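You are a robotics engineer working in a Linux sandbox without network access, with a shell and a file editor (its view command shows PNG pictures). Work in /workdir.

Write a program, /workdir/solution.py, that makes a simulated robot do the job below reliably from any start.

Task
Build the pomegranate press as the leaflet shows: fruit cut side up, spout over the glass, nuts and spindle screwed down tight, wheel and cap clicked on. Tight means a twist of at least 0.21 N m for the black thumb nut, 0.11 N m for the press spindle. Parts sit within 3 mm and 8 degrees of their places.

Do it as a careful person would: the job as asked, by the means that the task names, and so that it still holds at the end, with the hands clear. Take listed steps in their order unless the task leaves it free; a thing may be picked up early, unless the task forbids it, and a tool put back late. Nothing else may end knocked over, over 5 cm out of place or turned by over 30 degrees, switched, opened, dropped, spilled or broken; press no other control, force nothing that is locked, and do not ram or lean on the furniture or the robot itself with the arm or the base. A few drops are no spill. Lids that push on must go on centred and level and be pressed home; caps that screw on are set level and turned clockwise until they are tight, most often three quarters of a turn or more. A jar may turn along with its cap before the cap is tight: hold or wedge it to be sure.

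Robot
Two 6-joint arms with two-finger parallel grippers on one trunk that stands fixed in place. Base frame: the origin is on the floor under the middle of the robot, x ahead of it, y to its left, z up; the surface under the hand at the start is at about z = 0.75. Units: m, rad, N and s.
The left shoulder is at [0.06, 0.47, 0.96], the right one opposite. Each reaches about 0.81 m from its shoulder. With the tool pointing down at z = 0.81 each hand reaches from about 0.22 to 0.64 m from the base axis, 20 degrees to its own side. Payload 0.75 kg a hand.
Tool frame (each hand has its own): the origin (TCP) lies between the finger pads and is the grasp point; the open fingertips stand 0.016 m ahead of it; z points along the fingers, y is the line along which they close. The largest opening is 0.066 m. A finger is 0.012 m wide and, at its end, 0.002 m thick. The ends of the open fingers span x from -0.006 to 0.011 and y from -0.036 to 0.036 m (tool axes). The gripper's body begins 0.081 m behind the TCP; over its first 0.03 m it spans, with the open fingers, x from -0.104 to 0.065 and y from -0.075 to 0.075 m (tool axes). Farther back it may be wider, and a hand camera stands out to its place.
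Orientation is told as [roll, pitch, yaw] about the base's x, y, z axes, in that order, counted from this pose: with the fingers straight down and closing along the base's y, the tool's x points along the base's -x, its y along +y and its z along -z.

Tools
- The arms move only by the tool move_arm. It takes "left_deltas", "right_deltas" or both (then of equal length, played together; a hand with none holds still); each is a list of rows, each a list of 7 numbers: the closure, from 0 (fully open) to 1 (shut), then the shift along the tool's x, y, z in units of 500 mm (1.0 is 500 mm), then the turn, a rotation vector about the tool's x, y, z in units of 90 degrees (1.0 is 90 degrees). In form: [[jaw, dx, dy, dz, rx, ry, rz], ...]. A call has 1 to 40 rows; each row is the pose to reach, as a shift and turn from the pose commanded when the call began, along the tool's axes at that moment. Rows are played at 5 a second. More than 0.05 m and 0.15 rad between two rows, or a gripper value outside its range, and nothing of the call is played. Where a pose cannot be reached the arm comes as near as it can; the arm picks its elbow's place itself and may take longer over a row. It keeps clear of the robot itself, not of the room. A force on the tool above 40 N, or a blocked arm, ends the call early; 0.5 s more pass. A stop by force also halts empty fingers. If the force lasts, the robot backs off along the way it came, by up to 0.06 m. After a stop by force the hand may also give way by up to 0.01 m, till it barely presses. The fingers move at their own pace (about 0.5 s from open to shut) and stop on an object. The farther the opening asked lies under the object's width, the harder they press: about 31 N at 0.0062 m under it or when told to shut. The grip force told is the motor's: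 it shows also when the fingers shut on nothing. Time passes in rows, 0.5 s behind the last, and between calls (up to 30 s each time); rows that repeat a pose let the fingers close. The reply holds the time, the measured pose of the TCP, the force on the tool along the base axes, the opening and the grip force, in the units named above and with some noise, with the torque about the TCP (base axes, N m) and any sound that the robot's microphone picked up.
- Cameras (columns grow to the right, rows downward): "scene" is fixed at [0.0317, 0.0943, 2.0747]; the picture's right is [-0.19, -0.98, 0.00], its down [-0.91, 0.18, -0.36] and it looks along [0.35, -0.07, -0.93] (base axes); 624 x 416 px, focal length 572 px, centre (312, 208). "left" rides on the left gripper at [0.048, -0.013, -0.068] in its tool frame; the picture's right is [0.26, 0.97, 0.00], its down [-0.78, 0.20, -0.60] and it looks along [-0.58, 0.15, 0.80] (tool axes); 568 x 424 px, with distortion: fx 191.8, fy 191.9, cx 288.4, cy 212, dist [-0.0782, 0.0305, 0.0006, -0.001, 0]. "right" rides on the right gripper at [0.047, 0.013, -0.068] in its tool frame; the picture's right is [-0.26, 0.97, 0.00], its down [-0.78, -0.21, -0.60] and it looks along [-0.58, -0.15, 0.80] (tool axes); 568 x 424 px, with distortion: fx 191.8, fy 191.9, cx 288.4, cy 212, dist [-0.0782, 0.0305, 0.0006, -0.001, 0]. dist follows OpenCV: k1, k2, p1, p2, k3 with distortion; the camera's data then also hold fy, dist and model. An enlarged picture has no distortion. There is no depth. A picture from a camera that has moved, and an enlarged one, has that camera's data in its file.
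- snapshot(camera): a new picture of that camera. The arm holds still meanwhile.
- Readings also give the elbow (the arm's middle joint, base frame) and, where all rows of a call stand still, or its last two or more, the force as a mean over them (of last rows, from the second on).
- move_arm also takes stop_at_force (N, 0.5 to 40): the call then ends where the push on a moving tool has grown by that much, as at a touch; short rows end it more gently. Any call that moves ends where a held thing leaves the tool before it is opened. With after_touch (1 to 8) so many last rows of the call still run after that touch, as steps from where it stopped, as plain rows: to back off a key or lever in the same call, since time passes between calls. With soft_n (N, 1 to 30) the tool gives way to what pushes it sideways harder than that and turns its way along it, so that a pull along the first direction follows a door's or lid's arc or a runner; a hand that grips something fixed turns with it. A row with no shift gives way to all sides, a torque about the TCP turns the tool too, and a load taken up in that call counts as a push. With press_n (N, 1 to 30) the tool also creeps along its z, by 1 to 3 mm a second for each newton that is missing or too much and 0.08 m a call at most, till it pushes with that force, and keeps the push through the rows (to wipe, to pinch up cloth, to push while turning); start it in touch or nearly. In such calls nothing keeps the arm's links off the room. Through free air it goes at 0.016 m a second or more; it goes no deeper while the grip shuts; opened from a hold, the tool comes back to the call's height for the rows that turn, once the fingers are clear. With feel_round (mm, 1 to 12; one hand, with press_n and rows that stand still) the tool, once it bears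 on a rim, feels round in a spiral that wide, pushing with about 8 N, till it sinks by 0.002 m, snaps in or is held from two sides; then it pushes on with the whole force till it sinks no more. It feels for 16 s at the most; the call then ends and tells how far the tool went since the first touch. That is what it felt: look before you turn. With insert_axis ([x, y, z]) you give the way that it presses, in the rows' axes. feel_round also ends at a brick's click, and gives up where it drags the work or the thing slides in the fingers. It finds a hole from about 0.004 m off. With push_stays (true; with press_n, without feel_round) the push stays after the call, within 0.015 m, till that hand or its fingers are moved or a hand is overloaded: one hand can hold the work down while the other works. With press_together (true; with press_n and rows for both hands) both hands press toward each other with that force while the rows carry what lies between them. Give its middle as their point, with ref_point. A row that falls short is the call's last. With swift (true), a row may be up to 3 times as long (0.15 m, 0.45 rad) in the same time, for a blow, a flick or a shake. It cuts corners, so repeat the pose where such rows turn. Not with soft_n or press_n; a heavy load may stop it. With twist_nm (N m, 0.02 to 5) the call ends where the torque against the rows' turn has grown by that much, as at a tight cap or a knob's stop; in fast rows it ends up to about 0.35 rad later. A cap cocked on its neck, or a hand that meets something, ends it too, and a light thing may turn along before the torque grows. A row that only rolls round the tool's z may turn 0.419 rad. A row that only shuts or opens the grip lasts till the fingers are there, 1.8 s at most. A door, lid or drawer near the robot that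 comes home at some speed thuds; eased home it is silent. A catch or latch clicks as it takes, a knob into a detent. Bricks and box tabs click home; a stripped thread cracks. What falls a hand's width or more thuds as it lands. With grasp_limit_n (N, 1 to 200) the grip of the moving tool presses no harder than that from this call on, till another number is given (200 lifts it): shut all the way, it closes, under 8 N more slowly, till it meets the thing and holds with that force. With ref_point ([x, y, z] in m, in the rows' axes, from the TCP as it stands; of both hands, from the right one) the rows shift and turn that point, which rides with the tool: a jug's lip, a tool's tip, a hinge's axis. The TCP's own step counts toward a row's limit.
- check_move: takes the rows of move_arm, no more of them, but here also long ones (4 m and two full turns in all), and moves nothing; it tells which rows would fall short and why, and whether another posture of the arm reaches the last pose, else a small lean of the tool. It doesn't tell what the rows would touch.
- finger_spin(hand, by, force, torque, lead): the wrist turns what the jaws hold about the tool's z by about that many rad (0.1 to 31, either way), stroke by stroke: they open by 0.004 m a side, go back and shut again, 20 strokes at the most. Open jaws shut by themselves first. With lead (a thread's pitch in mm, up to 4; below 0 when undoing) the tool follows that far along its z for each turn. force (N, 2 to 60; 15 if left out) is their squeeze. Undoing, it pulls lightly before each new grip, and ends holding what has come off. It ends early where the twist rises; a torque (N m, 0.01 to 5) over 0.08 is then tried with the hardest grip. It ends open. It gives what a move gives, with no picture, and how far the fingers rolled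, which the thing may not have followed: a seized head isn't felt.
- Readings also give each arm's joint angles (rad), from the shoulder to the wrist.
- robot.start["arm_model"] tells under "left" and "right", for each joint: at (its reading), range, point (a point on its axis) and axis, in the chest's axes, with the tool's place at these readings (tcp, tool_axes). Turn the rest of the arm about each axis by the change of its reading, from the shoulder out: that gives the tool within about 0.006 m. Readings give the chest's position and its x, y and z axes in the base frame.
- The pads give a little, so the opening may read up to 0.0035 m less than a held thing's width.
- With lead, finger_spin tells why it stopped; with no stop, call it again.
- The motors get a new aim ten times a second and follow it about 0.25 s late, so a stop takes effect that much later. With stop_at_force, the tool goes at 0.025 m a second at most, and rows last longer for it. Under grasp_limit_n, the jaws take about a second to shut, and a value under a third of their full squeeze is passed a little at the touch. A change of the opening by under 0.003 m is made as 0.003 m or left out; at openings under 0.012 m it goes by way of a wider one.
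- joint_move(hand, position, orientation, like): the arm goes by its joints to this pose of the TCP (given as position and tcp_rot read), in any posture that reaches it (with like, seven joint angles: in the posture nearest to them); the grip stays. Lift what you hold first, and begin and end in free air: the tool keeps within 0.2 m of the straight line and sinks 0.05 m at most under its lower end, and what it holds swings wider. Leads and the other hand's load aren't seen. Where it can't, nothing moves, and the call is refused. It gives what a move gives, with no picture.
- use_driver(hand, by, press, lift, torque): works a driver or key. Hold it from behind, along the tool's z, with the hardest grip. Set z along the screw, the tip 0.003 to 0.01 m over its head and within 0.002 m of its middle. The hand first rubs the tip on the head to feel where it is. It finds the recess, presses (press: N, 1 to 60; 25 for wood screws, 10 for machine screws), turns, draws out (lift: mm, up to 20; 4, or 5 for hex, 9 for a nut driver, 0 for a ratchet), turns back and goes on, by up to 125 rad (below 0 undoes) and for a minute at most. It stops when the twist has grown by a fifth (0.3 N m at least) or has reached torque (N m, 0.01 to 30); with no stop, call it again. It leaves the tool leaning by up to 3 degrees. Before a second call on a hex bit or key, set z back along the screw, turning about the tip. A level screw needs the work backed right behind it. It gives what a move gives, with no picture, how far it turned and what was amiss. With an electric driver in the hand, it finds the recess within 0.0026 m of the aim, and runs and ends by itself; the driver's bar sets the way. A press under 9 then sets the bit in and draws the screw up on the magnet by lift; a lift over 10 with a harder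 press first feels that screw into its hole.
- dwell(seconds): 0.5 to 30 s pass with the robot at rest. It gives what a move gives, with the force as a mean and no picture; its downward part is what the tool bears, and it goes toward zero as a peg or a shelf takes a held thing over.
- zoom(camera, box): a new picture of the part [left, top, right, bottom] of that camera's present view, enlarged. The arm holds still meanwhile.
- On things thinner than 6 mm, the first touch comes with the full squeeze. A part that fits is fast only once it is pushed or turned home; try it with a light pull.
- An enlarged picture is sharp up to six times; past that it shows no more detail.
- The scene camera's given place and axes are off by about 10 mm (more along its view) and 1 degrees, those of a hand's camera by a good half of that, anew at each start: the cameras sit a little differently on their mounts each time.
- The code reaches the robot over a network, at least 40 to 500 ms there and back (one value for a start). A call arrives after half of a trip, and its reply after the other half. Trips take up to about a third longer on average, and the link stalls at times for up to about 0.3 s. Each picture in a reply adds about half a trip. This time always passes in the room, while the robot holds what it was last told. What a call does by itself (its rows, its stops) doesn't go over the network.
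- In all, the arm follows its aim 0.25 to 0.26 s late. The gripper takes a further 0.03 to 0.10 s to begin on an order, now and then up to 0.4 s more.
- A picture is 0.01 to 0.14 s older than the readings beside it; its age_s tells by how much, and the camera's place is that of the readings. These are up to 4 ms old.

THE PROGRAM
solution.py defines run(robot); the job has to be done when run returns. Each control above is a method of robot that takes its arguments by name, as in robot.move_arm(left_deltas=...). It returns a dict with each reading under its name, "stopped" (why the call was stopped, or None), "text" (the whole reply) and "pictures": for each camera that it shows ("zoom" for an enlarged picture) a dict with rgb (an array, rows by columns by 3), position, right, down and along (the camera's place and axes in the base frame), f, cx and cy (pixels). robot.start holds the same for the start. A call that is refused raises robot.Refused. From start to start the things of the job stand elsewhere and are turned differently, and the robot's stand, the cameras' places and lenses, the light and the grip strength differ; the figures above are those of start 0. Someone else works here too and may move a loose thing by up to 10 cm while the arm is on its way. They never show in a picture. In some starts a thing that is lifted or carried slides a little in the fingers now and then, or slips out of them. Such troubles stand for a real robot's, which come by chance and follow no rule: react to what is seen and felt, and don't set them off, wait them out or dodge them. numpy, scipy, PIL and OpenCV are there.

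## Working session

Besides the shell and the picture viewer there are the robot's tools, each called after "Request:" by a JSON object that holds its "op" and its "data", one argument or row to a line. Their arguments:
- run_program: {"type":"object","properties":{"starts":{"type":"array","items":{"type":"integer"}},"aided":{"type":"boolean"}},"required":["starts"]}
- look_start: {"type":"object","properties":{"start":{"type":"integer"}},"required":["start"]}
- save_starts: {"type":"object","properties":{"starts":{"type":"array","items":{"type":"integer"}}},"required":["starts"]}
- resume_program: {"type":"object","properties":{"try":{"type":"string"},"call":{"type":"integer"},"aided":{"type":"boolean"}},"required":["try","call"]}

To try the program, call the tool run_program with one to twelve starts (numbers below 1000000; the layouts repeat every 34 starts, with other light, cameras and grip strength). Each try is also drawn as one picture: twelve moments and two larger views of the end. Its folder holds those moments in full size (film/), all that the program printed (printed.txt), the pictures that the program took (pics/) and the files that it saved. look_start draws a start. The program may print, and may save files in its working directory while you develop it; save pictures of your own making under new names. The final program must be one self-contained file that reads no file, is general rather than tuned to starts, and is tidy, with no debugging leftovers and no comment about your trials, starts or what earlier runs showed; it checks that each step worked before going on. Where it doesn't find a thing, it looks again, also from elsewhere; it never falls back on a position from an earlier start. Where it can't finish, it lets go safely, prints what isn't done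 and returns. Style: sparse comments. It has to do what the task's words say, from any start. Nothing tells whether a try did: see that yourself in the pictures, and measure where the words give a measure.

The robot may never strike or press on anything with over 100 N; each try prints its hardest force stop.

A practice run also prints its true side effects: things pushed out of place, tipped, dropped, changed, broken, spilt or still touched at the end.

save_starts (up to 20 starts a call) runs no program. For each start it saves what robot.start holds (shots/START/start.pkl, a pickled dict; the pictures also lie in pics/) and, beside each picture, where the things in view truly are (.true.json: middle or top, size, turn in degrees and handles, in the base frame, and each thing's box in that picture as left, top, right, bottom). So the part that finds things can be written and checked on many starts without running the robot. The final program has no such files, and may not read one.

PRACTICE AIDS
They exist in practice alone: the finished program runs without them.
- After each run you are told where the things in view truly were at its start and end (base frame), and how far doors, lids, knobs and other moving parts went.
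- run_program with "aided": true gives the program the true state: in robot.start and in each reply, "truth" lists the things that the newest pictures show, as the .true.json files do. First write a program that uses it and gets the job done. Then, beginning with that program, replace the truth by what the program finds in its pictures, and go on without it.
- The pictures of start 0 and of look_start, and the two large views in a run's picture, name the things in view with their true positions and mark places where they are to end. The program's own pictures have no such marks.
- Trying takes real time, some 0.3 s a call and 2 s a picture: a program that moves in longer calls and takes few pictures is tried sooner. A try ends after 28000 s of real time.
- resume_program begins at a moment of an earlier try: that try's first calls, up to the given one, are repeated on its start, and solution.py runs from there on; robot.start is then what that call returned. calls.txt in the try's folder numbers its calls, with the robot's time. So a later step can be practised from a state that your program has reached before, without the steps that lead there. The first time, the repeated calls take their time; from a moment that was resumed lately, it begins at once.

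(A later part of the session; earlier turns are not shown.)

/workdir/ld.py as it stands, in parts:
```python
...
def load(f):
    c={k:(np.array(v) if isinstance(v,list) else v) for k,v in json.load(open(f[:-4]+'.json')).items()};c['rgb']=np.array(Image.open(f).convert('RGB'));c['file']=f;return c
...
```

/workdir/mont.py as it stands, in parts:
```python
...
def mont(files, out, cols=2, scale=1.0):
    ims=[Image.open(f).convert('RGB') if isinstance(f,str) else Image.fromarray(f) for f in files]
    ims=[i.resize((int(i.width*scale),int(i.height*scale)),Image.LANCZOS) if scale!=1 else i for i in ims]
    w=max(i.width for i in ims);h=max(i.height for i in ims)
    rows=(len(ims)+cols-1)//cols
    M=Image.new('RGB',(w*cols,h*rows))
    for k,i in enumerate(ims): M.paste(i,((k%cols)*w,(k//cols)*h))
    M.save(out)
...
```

View /workdir/v/a.png

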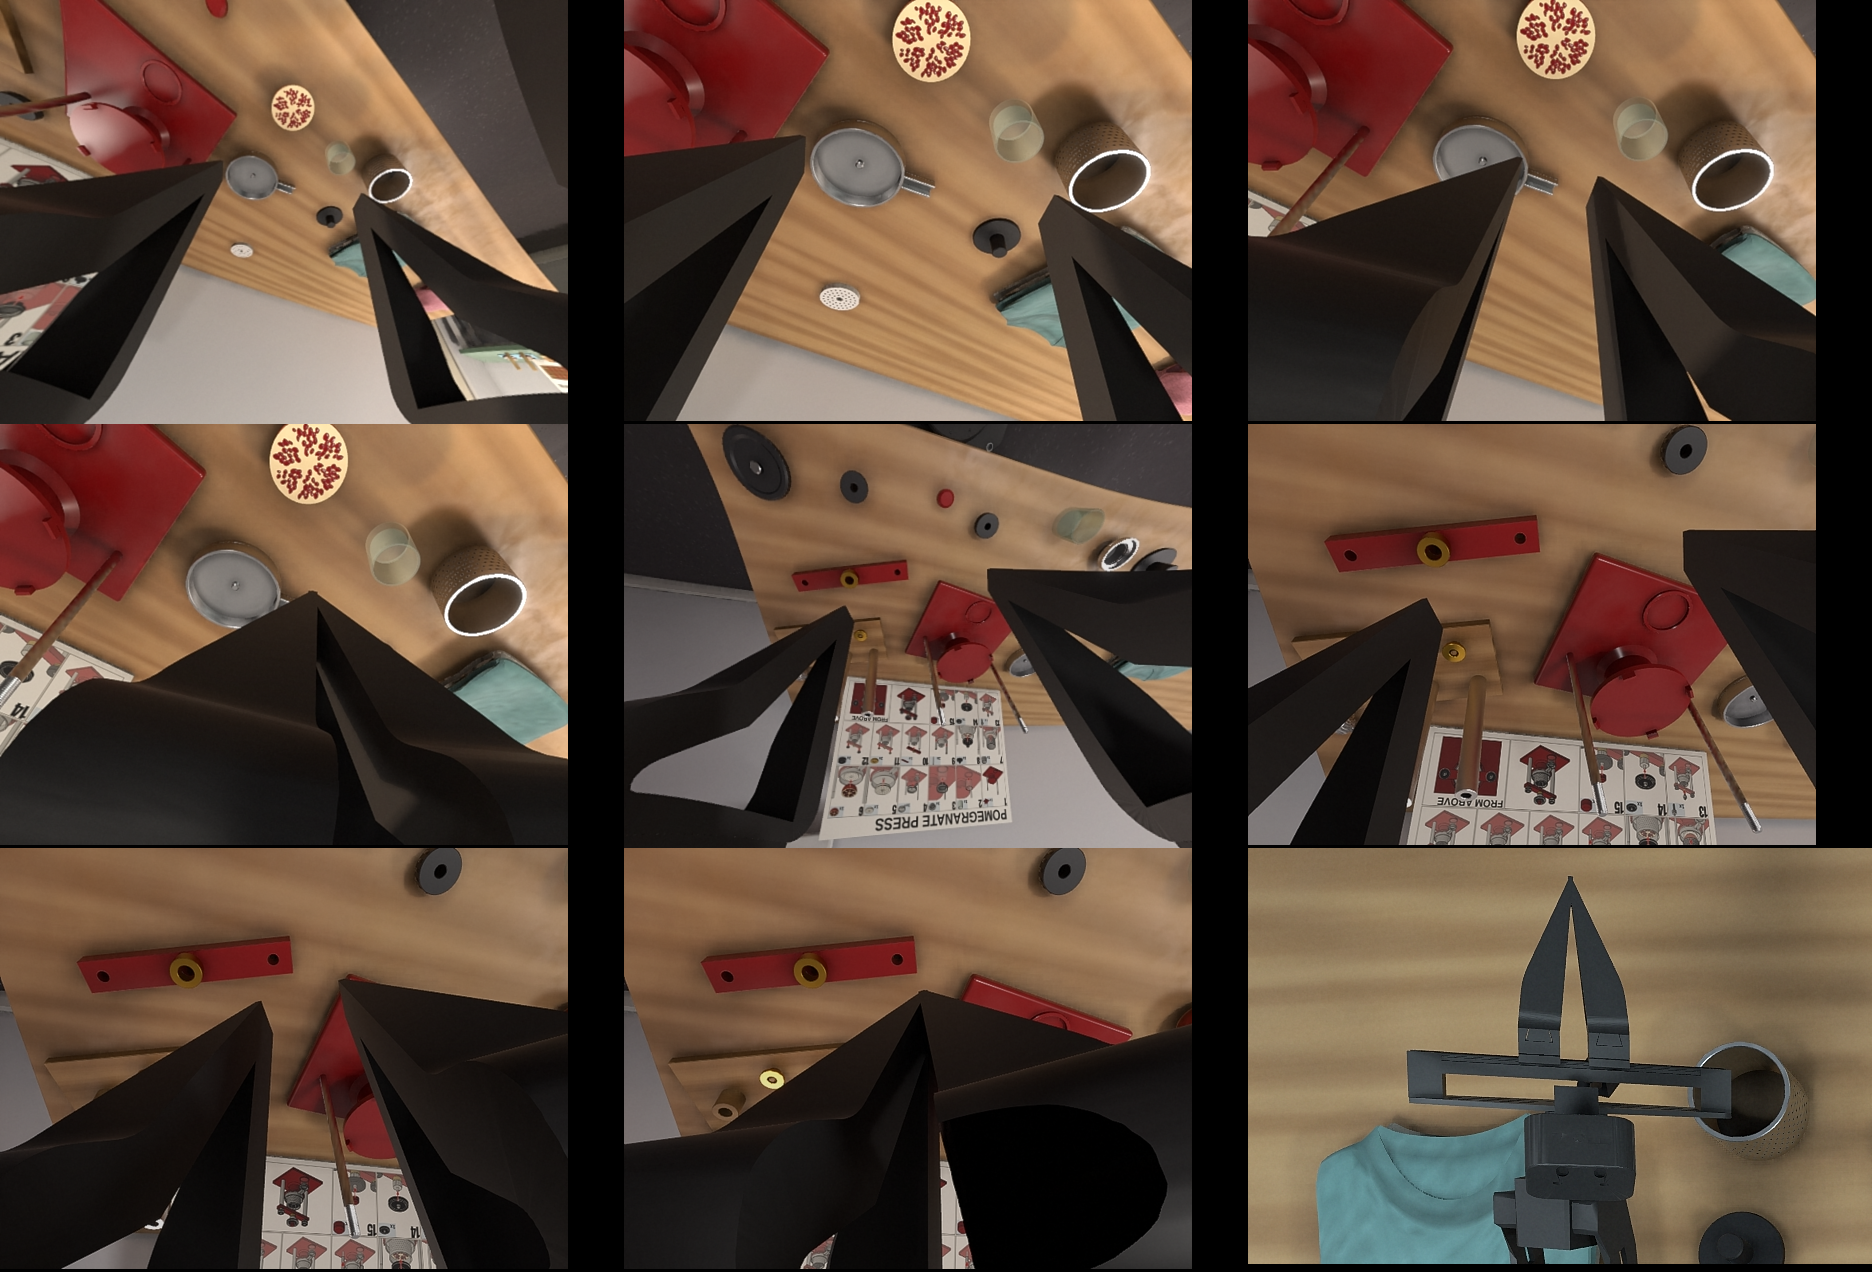

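```bash
cd /workdir; ls; cat kin.py; cat exp1.py
```

```text
__pycache__
cal0.pkl
exp1.py
fitarm.py
kin.py
ld.py
mont.py
pics
plot.py
runs
sfm.py
shots
solution.py
start0
t.py
v
import numpy as np
from scipy.spatial.transform import Rotation as Rot
R0=np.diag([-1.,1,-1])
SIDE={'left':-1,'right':1}
LO=np.array([-3.054,-1.815,0.035,-3.054,-1.832,-3.054]);HI=np.array([3.054,1.221,3.106,3.054,2.199,3.054])
def rz(a): c,s=np.cos(a),np.sin(a); return np.array([[c,-s,0],[s,c,0],[0,0,1.]])
def ry(a): c,s=np.cos(a),np.sin(a); return np.array([[c,0,s],[0,1.,0],[-s,0,c]])
def rx(a): c,s=np.cos(a),np.sin(a); return np.array([[1.,0,0],[0,c,-s],[0,s,c]])
def exp(v): return Rot.from_rotvec(v).as_matrix()
def log(R): return Rot.from_matrix(R).as_rotvec()
def shoulder(h): return np.array([0.06,-0.47*SIDE[h],0.96])
TOOL=0.1997
def fk(h,q,full=False):
    s=SIDE[h];S=shoulder(h)
    A=rz(s*q[0]);B=A@ry(q[1]);E=S+B@[0.06,0,0.3]
    C=B@ry(q[2]);W=E+C@[0,0,0.3]
    D=C@rz(s*q[3]);F=D@ry(q[4]);R=F@rz(s*q[5])
    p=W+R[:,2]*TOOL
    if full: return p,R,np.array([S,S,E,W,W,W]),np.array([s*A[:,2],A[:,1],B[:,1],s*C[:,2],D[:,1],s*F[:,2]])
    return p,R
def wrap(a): return (a+np.pi)%(2*np.pi)-np.pi
def ik(h,p,R,near=None):
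    s=SIDE[h];w=p-R[:,2]*TOOL-shoulder(h)
    az=np.arctan2(w[1],w[0]);r=np.hypot(w[0],w[1]);d=np.linalg.norm(w)
    L1=np.hypot(0.06,0.3);off=np.arctan2(0.06,0.3)
    c=(d*d-L1*L1-0.09)/(2*L1*0.3)
    if abs(c)>1: return None
    bend=np.arccos(c)
    q2=np.arctan2(r,w[2])-np.arctan2(0.3*np.sin(bend),L1+0.3*np.cos(bend))-off
    q3=bend+off
    M=(rz(az)@ry(q2+q3)).T@R
    q5=np.arccos(np.clip(M[2,2],-1,1));q4=np.arctan2(M[1,2],M[0,2]);q6=np.arctan2(M[2,1],-M[2,0])
    sols=[np.array([s*az,q2,q3,s*q4,q5,s*q6]),np.array([s*az,q2,q3,s*wrap(q4+np.pi),-q5,s*wrap(q6+np.pi)])]
    sols=[q for q in sols if (q>=LO).all() and (q<=HI).all()]
    if not sols: return None
    if near is None: near=np.array([0,0,0,0,1,0.]); return min(sols,key=lambda q:abs(q[3]))
    return min(sols,key=lambda q:np.abs(q-near).sum())
def pose(r,h):
    return np.array(r[h+'_position']), Rot.from_euler('xyz',r[h+'_tcp_rot']).as_matrix()@R0
def joints(r,h): return np.delete(np.array(r[h+'_joint angles']),2)
def lean(h,p,tilt,spin=0.,az=None):
    if az is None:
        w=p-shoulder(h);az=np.arctan2(w[1],w[0])
    return rz(az)@ry(np.pi-tilt)@rz(spin)
import numpy as np, time, pickle, os, sys
sys.path.insert(0,'/workdir')
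from kin import *
class X:
    def __init__(s,robot):
        s.rb=robot;s.r=robot.start;s.cmd={h:pose(s.r,h) for h in SIDE};s.jaw={h:0. for h in SIDE};s.data=[]
    def go(s,h,p,R,jaw=None,step=0.04,hold=0,**k):
        if jaw is not None: s.jaw[h]=jaw
        p0,R0_=s.cmd[h];p=np.array(p,float)
        rv=log(R0_.T@R);d=R0_.T@(p-p0)
        n=int(max(np.linalg.norm(d)/step,np.linalg.norm(rv)/0.13))+1
        rows=[[s.jaw[h],*(d*(i+1)/n/0.5),*(rv*(i+1)/n/(np.pi/2))] for i in range(n)]
        rows+= [rows[-1]]*hold
        s.r=s.rb.move_arm(**{h+'_deltas':rows},**k);s.cmd[h]=(p,R)
        if s.r['stopped']: print('STOP',s.r['stopped'])
        return s.r
    def goj(s,h,p,R):
        q0=ik(h,*s.cmd[h],near=joints(s.r,h));q1=ik(h,np.array(p,float),R,near=q0)
        if q1 is None: print('unreach',p);return False
        p0,Q0=s.cmd[h];n=1
        while True:
            P=[fk(h,q0+(q1-q0)*i/n) for i in range(n+1)]
            if all(np.linalg.norm(a[0]-b[0])<0.045 and np.linalg.norm(log(a[1].T@b[1]))<0.14 for a,b in zip(P,P[1:])):break
            n+=1
        P=P[1:]
        while P:
            part,P=P[:20],P[20:]
            p0,Q0=s.cmd[h]
            rows=[[s.jaw[h],*(Q0.T@(a-p0)/0.5),*(log(Q0.T@A)/(np.pi/2))] for a,A in part]
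            if not P: rows.append(rows[-1])
            s.r=s.rb.move_arm(**{h+'_deltas':rows});s.cmd[h]=part[-1]
            if s.r['stopped']: print('STOP',s.r['stopped'])
        return True
    def rec(s,tag,c,h=None):
        pic=list(c['pictures'].values())[0]
        s.data.append(dict(tag=tag,h=h,pic=pic,r={k:v for k,v in s.r.items() if k not in('pictures','text')},cmd=dict(s.cmd),truth=c.get('truth')))
        return pic
    def snap(s,h,tag=''): return s.rec(tag,s.rb.snapshot(camera=h),h)
    def zoom(s,h,box,tag=''): return s.rec(tag,s.rb.zoom(camera=h,box=[int(b) for b in box]),h)
    def save(s): pickle.dump(s.data,open('data.pkl','wb'))
def proj(c,P):
    d=np.array(P)-c['position'];x=d@c['right']/(d@c['along']);y=d@c['down']/(d@c['along'])
    if 'dist' in c:
        k=c['dist'];r2=x*x+y*y;g=1+k[0]*r2+k[1]*r2*r2;x,y=x*g,y*g
    return np.array([c['cx']+c['f']*x,c['cy']+c['f']*y])
def both(x,T,step=0.02,hold=1,**k):
    n=max(int(max(np.linalg.norm(T[h][0]-x.cmd[h][0])/step,np.linalg.norm(log(x.cmd[h][1].T@T[h][1]))/0.13))+1 for h in T)
    a={}
    for h,(p,R) in T.items():
        p0,Q=x.cmd[h];d=Q.T@(p-p0);rv=log(Q.T@R)
        a[h+'_deltas']=[[x.jaw[h],*(d*min(i+1,n)/n/0.5),*(rv*min(i+1,n)/n/(np.pi/2))] for i in range(n+hold)];x.cmd[h]=(p,R)
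    x.r=x.rb.move_arm(**a,**k)
    if x.r['stopped']: print('STOP',x.r['stopped'])
def show(x,h,tag=''):
    p,R=pose(x.r,h);print(tag,h,np.round(p,4),'err',np.round((x.cmd[h][0]-p)*1e3,1),'F',x.r[h+'_contact_force'],x.r[h+'_torque'],'w',x.r[h+'_grip_width'],x.r[h+'_grasp_force'],[l for l in x.r['text'].split('\n') if not l.startswith(('left','right','chest','time'))])
class Cal0:
    def __init__(s,n):
        s.c=pickle.load(open('/workdir/cal0.pkl','rb'))[n]
    def dq(s,h,q):
        from fitarm import grav
        y=s.c['x'][h];return y[6:12]+y[12:18]*grav(h,q)
    def mount(s,h):
        y=s.c['x'][h];M=s.c['M'][h];return M[0]+y[:3],exp(y[3:6])@M[1]
    def cmd(s,h,p,R):
        q=ik(h,p,R)
        return None if q is None else fk(h,q-s.dq(h,q))
    def tool(s,h,c):
        M=s.c['M'][h];A=np.stack([c['right'],c['down'],c['along']],1);u,_,v=np.linalg.svd(A);R=u@v@M[1].T
        q=ik(h,c['position']-R@M[0],R);return fk(h,q+s.dq(h,q))
    def cam(s,h,c):
        p,R=s.tool(h,c);m=s.mount(h);A=R@m[1]
        return dict(c,position=p+R@m[0],right=A[:,0],down=A[:,1],along=A[:,2])
```

View /workdir/start0/pics/000_scene.png

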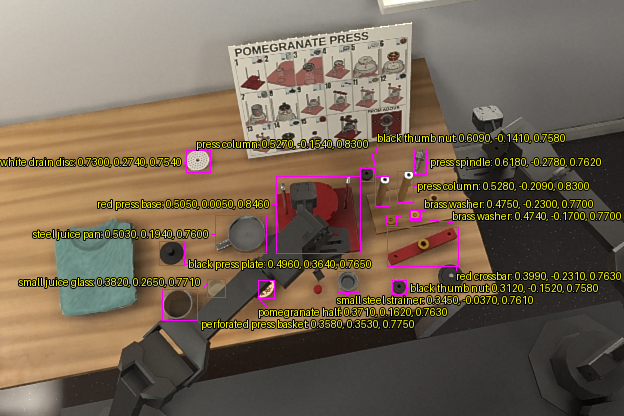

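```bash
cd /workdir; ls runs; ls runs/004_start0/pics | tr '\n' ' '; python3 -c "
import pickle
for f in ['runs/004_start0/data.pkl','runs/008_start0/data.pkl','runs/008_start7/data.pkl','runs/005_start0/data.pkl']:
    D=pickle.load(open(f,'rb'));print(f,len(D),[(i,d['tag']) for i,d in enumerate(D)][:70])
"; cat mont.py ld.py; cat shots/0/pics/000_scene.true.json | head -c 2500
```

```text
002_start0
003_start0
004_start0
005_start0
005_start14
005_start7
006_start7
007_start14
008_start0
008_start14
008_start7
000_left.json 000_left.png 000_right.json 000_right.png 000_scene.json 000_scene.png 005_scene.json 005_scene.png 006_zoom.json 006_zoom.png 007_zoom.json 007_zoom.png 008_zoom.json 008_zoom.png 009_zoom.json 009_zoom.png 010_zoom.json 010_zoom.png 011_zoom.json 011_zoom.png 012_zoom.json 012_zoom.png 013_zoom.json 013_zoom.png 014_zoom.json 014_zoom.png 015_zoom.json 015_zoom.png 016_zoom.json 016_zoom.png 017_zoom.json 017_zoom.png 021_left.json 021_left.png 022_zoom.json 022_zoom.png 026_left.json 026_left.png 027_zoom.json 027_zoom.png 032_left.json 032_left.png 033_zoom.json 033_zoom.png 038_left.json 038_left.png 039_zoom.json 039_zoom.png 044_left.json 044_left.png 045_zoom.json 045_zoom.png 050_left.json 050_left.png 051_zoom.json 051_zoom.png 055_left.json 055_left.png 056_zoom.json 056_zoom.png 061_left.json 061_left.png 062_zoom.json 062_zoom.png 067_left.json 067_left.png 068_zoom.json 068_zoom.png 074_right.json 074_right.png 075_zoom.json 075_zoom.png 080_right.json 080_right.png 081_zoom.json 081_zoom.png 086_right.json 086_right.png 087_zoom.json 087_zoom.png 091_right.json 091_right.png 092_zoom.json 092_zoom.png 097_right.json 097_right.png 098_zoom.json 098_zoom.png 103_right.json 103_right.png 104_zoom.json 104_zoom.png 109_right.json 109_right.png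 110_zoom.json 110_zoom.png 115_left.json 115_left.png 116_zoom.json 116_zoom.png 118_left.json 118_left.png 119_zoom.json 119_zoom.png 121_left.json 121_left.png 122_zoom.json 122_zoom.png 125_left.json 125_left.png 126_zoom.json 126_zoom.png 130_left.json 130_left.png 131_zoom.json 131_zoom.png runs/004_start0/data.pkl 55 [(0, 'scene'), (1, 'tile'), (2, 'tile'), (3, 'tile'), (4, 'tile'), (5, 'tile'), (6, 'tile'), (7, 'tile'), (8, 'tile'), (9, 'tile'), (10, 'tile'), (11, 'tile'), (12, 'tile'), (13, 'small juice glass'), (14, 'small juice glass'), (15, 'pomegranate half'), (16, 'pomegranate half'), (17, 'steel juice pan'), (18, 'steel juice pan'), (19, 'perforated press basket'), (20, 'perforated press basket'), (21, 'black press plate'), (22, 'black press plate'), (23, 'cap'), (24, 'cap'), (25, 'ped'), (26, 'ped'), (27, 'ring'), (28, 'ring'), (29, 'rod'), (30, 'rod'), (31, 'strainer'), (32, 'strainer'), (33, 'nut'), (34, 'nut'), (35, 'wheel'), (36, 'wheel'), (37, 'bar'), (38, 'bar'), (39, 'washer'), (40, 'washer'), (41, 'spindle'), (42, 'spindle'), (43, 'col'), (44, 'col'), (45, 'grip'), (46, 'grip'), (47, 'grip'), (48, 'grip'), (49, 'grip'), (50, 'grip'), (51, 'grip'), (52, 'grip'), (53, 'grip'), (54, 'grip')]
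runs/008_start0/data.pkl 22 [(0, 'fin_w'), (1, 'fin'), (2, 'fin_w'), (3, 'fin'), (4, 'fin_w'), (5, 'fin'), (6, 'fin_w'), (7, 'fin'), (8, 'wheel_w'), (9, 'wheel'), (10, 'wheel_w'), (11, 'wheel'), (12, 'cap_w'), (13, 'cap'), (14, 'fin_w'), (15, 'fin'), (16, 'fin_w'), (17, 'fin'), (18, 'fin_w'), (19, 'fin'), (20, 'fin_w'), (21, 'fin')]
runs/008_start7/data.pkl 16 [(0, 'fin_w'), (1, 'fin'), (2, 'fin_w'), (3, 'fin'), (4, 'fin_w'), (5, 'fin'), (6, 'fin_w'), (7, 'fin'), (8, 'fin_w'), (9, 'fin'), (10, 'fin_w'), (11, 'fin'), (12, 'fin_w'), (13, 'fin'), (14, 'fin_w'), (15, 'fin')]
runs/005_start0/data.pkl 115 [(0, 'truth'), (1, 'scene'), (2, 'tile'), (3, 'tile'), (4, 'tile'), (5, 'tile'), (6, 'tile'), (7, 'tile'), (8, 'tile'), (9, 'tile'), (10, 'tile'), (11, 'cal'), (12, 'calz'), (13, 'cal'), (14, 'calz'), (15, 'cal'), (16, 'calz'), (17, 'cal'), (18, 'calz'), (19, 'cal'), (20, 'calz'), (21, 'cal'), (22, 'calz'), (23, 'cal'), (24, 'calz'), (25, 'cal'), (26, 'calz'), (27, 'cal'), (28, 'calz'), (29, 'cal'), (30, 'calz'), (31, 'cal'), (32, 'calz'), (33, 'cal'), (34, 'calz'), (35, 'cal'), (36, 'calz'), (37, 'cal'), (38, 'calz'), (39, 'cal'), (40, 'calz'), (41, 'cal'), (42, 'calz'), (43, 'cal'), (44, 'calz'), (45, 'cal'), (46, 'calz'), (47, 'cal'), (48, 'calz'), (49, 'cal'), (50, 'calz'), (51, 'cal'), (52, 'calz'), (53, 'cal'), (54, 'calz'), (55, 'cal'), (56, 'calz'), (57, 'cal'), (58, 'calz'), (59, 'cal'), (60, 'calz'), (61, 'cal'), (62, 'calz'), (63, 'cal'), (64, 'calz'), (65, 'cal'), (66, 'calz'), (67, 'cal'), (68, 'calz'), (69, 'cal')]
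import sys
from PIL import Image
def mont(files, out, cols=2, scale=1.0):
    ims=[Image.open(f).convert('RGB') if isinstance(f,str) else Image.fromarray(f) for f in files]
    ims=[i.resize((int(i.width*scale),int(i.height*scale)),Image.LANCZOS) if scale!=1 else i for i in ims]
    w=max(i.width for i in ims);h=max(i.height for i in ims)
    rows=(len(ims)+cols-1)//cols
    M=Image.new('RGB',(w*cols,h*rows))
    for k,i in enumerate(ims): M.paste(i,((k%cols)*w,(k//cols)*h))
    M.save(out)
if __name__=='__main__':
    mont(sys.argv[4:],sys.argv[1],int(sys.argv[2]),float(sys.argv[3]))
import glob,json,numpy as np
from PIL import Image
def load(f):
    c={k:(np.array(v) if isinstance(v,list) else v) for k,v in json.load(open(f[:-4]+'.json')).items()};c['rgb']=np.array(Image.open(f).convert('RGB'));c['file']=f;return c
def pics(run): return [load(f) for f in sorted(glob.glob(run+'/pics/*.png'))]
{"time_s": 0.0, "things": [{"name": "red press base", "centre": [0.505, 0.005, 0.846], "size": [0.19, 0.169, 0.192], "yaw": -95.0, "tilt": 0, "foot_top_z": [0.75, 0.942], "box": [276, 176, 360, 253]}, {"name": "small juice glass", "centre": [0.382, 0.265, 0.771], "size": [0.041, 0.041, 0.042], "yaw": 33.0, "tilt": 0, "foot_top_z": [0.75, 0.792], "box": [207, 279, 225, 297]}, {"name": "small steel strainer", "centre": [0.345, -0.037, 0.761], "size": [0.049, 0.049, 0.022], "yaw": 24.0, "tilt": 0, "foot_top_z": [0.75, 0.772], "box": [337, 271, 359, 292]}, {"name": "steel juice pan", "centre": [0.503, 0.194, 0.76], "size": [0.092, 0.126, 0.02], "yaw": -165.0, "tilt": 0, "foot_top_z": [0.75, 0.77], "box": [215, 215, 266, 253]}, {"name": "white drain disc", "centre": [0.73, 0.274, 0.754], "size": [0.058, 0.058, 0.009], "yaw": 107.0, "tilt": 0, "foot_top_z": [0.75, 0.759], "box": [186, 150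, 210, 172]}, {"name": "pomegranate half", "centre": [0.371, 0.162, 0.763], "size": [0.056, 0.056, 0.027], "yaw": 133.0, "tilt": 0, "foot_top_z": [0.75, 0.777], "box": [258, 280, 274, 298]}, {"name": "perforated press basket", "centre": [0.358, 0.353, 0.775], "size": [0.068, 0.068, 0.05], "yaw": -76.0, "tilt": 0, "foot_top_z": [0.75, 0.8], "box": [162, 289, 197, 320]}, {"name": "black press plate", "centre": [0.496, 0.364, 0.765], "size": [0.058, 0.058, 0.03], "yaw": 66.0, "tilt": 0, "foot_top_z": [0.75, 0.78], "box": [159, 241, 184, 265]}, {"name": "red crossbar", "centre": [0.399, -0.231, 0.763], "size": [0.176, 0.028, 0.026], "yaw": -78.0, "tilt": 0, "foot_top_z": [0.75, 0.776], "box": [387, 227, 458, 266]}, {"name": "press column", "centre": [0.527, -0.154, 0.83], "size": [0.019, 0.019, 0.14], "yaw": -89.0, "tilt": 0, "foot_top_z": [0.76, 0.9], "box": [375, 176, 389, 206]}, {"name": "brass washer", "centre": [0.474, -0.17, 0.77], "size": [0.024, 0.024, 0.004], "yaw": -89.0, "tilt": 0, "foot_top_z": [0.768, 0.772], "box": [386, 215, 396, 225]}, {"name": "press column", "centre": [0.528, -0.209, 0.83], "size": [0.019, 0.019, 0.14], "yaw": -89.0, "tilt": 0, "foot_top_z": [0.76, 0.9], "box": [397, 171, 413, 202]}, {"name": "brass washer", "centre": [0.475, -0.23, 0.77], "size": [0.024, 0.024, 0.004], "yaw": -89.0, "tilt": 0, "foot_top_z": [0.768, 0.772], "box": [410, 210, 420, 220]}, {"name": "black thumb nut", "centre": [0.609, -0.141, 0.758], "size": [0.032, 0.032, 0.016], "yaw": -152.0, "tilt": 0, "foot_top_z": [0.75, 0.766], "box": [360, 168, 373, 181]}, {"name": "black thum
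```

```bash
cd /workdir; P=runs/008_start14/pics; python3 mont.py v/a.png 3 0.8 $P/009_zoom.png $P/021_zoom.png $P/033_zoom.png $P/045_zoom.png $P/057_zoom.png $P/070_zoom.png $P/083_zoom.png $P/089_zoom.png $P/113_zoom.png; ls $P | tr '\n' ' ' | sed 's/[0-9]*_[a-z]*.json//g'
```

```text
 000_left.png  000_right.png  000_scene.png  008_left.png  009_zoom.png  014_left.png  015_zoom.png  020_left.png  021_zoom.png  026_left.png  027_zoom.png  032_left.png  033_zoom.png  038_left.png  039_zoom.png  044_left.png  045_zoom.png  050_left.png  051_zoom.png  056_left.png  057_zoom.png  062_left.png  063_zoom.png  069_left.png  070_zoom.png  076_left.png  077_zoom.png  082_left.png  083_zoom.png  088_left.png  089_zoom.png  093_left.png  094_zoom.png  097_left.png  098_zoom.png  100_left.png  101_zoom.png  103_left.png  104_zoom.png  112_right.png  113_zoom.png  118_right.png  119_zoom.png  124_right.png  125_zoom.png  129_right.png  131_zoom.png  135_right.png  136_zoom.png  141_right.png  142_zoom.png  146_right.png  147_zoom.png  152_right.png  153_zoom.png  157_right.png  158_zoom.png  163_right.png  164_zoom.png  166_right.png  167_zoom.png  169_right.png  170_zoom.png  172_right.png  173_zoom.png  178_scene.png  181_zoom.png 
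```

View /workdir/v/a.png

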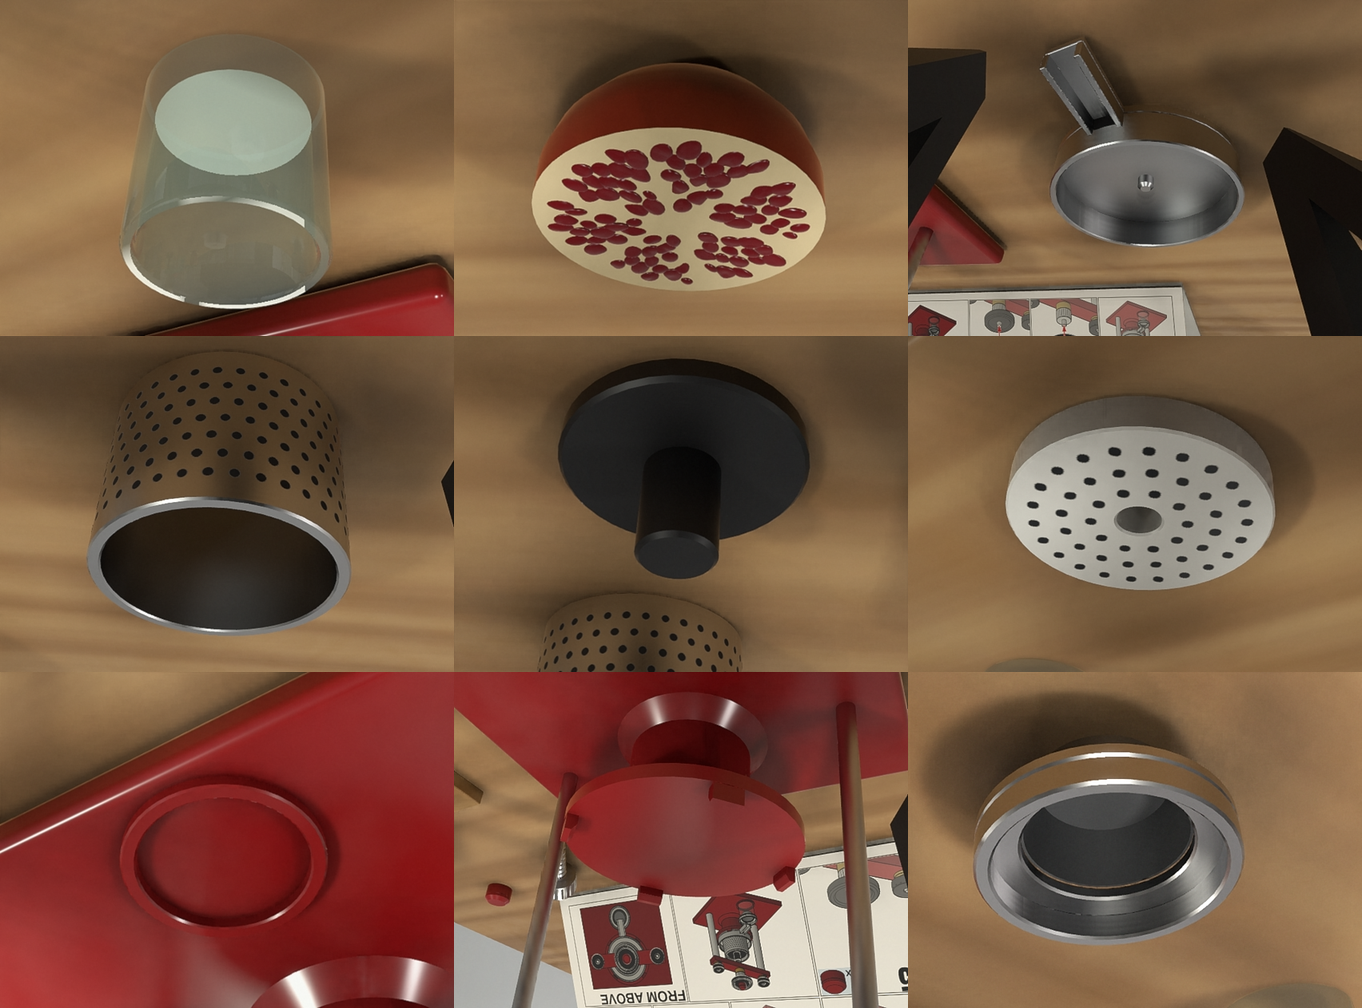

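```bash
cd /workdir; P=runs/008_start14/pics; Q=runs/008_start0/pics; ls $Q | tr '\n' ' ' | sed 's/[0-9]*_[a-z]*.json//g'; python3 - <<'E'
import pickle,numpy as np
from mont import mont
from PIL import Image
D=pickle.load(open('runs/008_start0/data.pkl','rb'));E=pickle.load(open('runs/004_start0/data.pkl','rb'))
P='runs/008_start14/pics/'
L=[np.array(Image.open(P+f'{i}_zoom.png').convert('RGB')) for i in (125,136,142,147,153,158)]+[D[9]['pic']['rgb'],D[13]['pic']['rgb'],E[42]['pic']['rgb'],E[30]['pic']['rgb'],E[44]['pic']['rgb'],D[11]['pic']['rgb']]
mont([l[::-1,::-1].copy() for l in L],'v/a.png',3,0.8)
E
```

```text
 000_left.png  000_right.png  000_scene.png  009_left.png  010_zoom.png  012_left.png  013_zoom.png  015_left.png  016_zoom.png  019_left.png  020_zoom.png  026_right.png  027_zoom.png  033_right.png  034_zoom.png  040_right.png  041_zoom.png  046_right.png  047_zoom.png  049_right.png  050_zoom.png  052_right.png  053_zoom.png  056_right.png  057_zoom.png 
```

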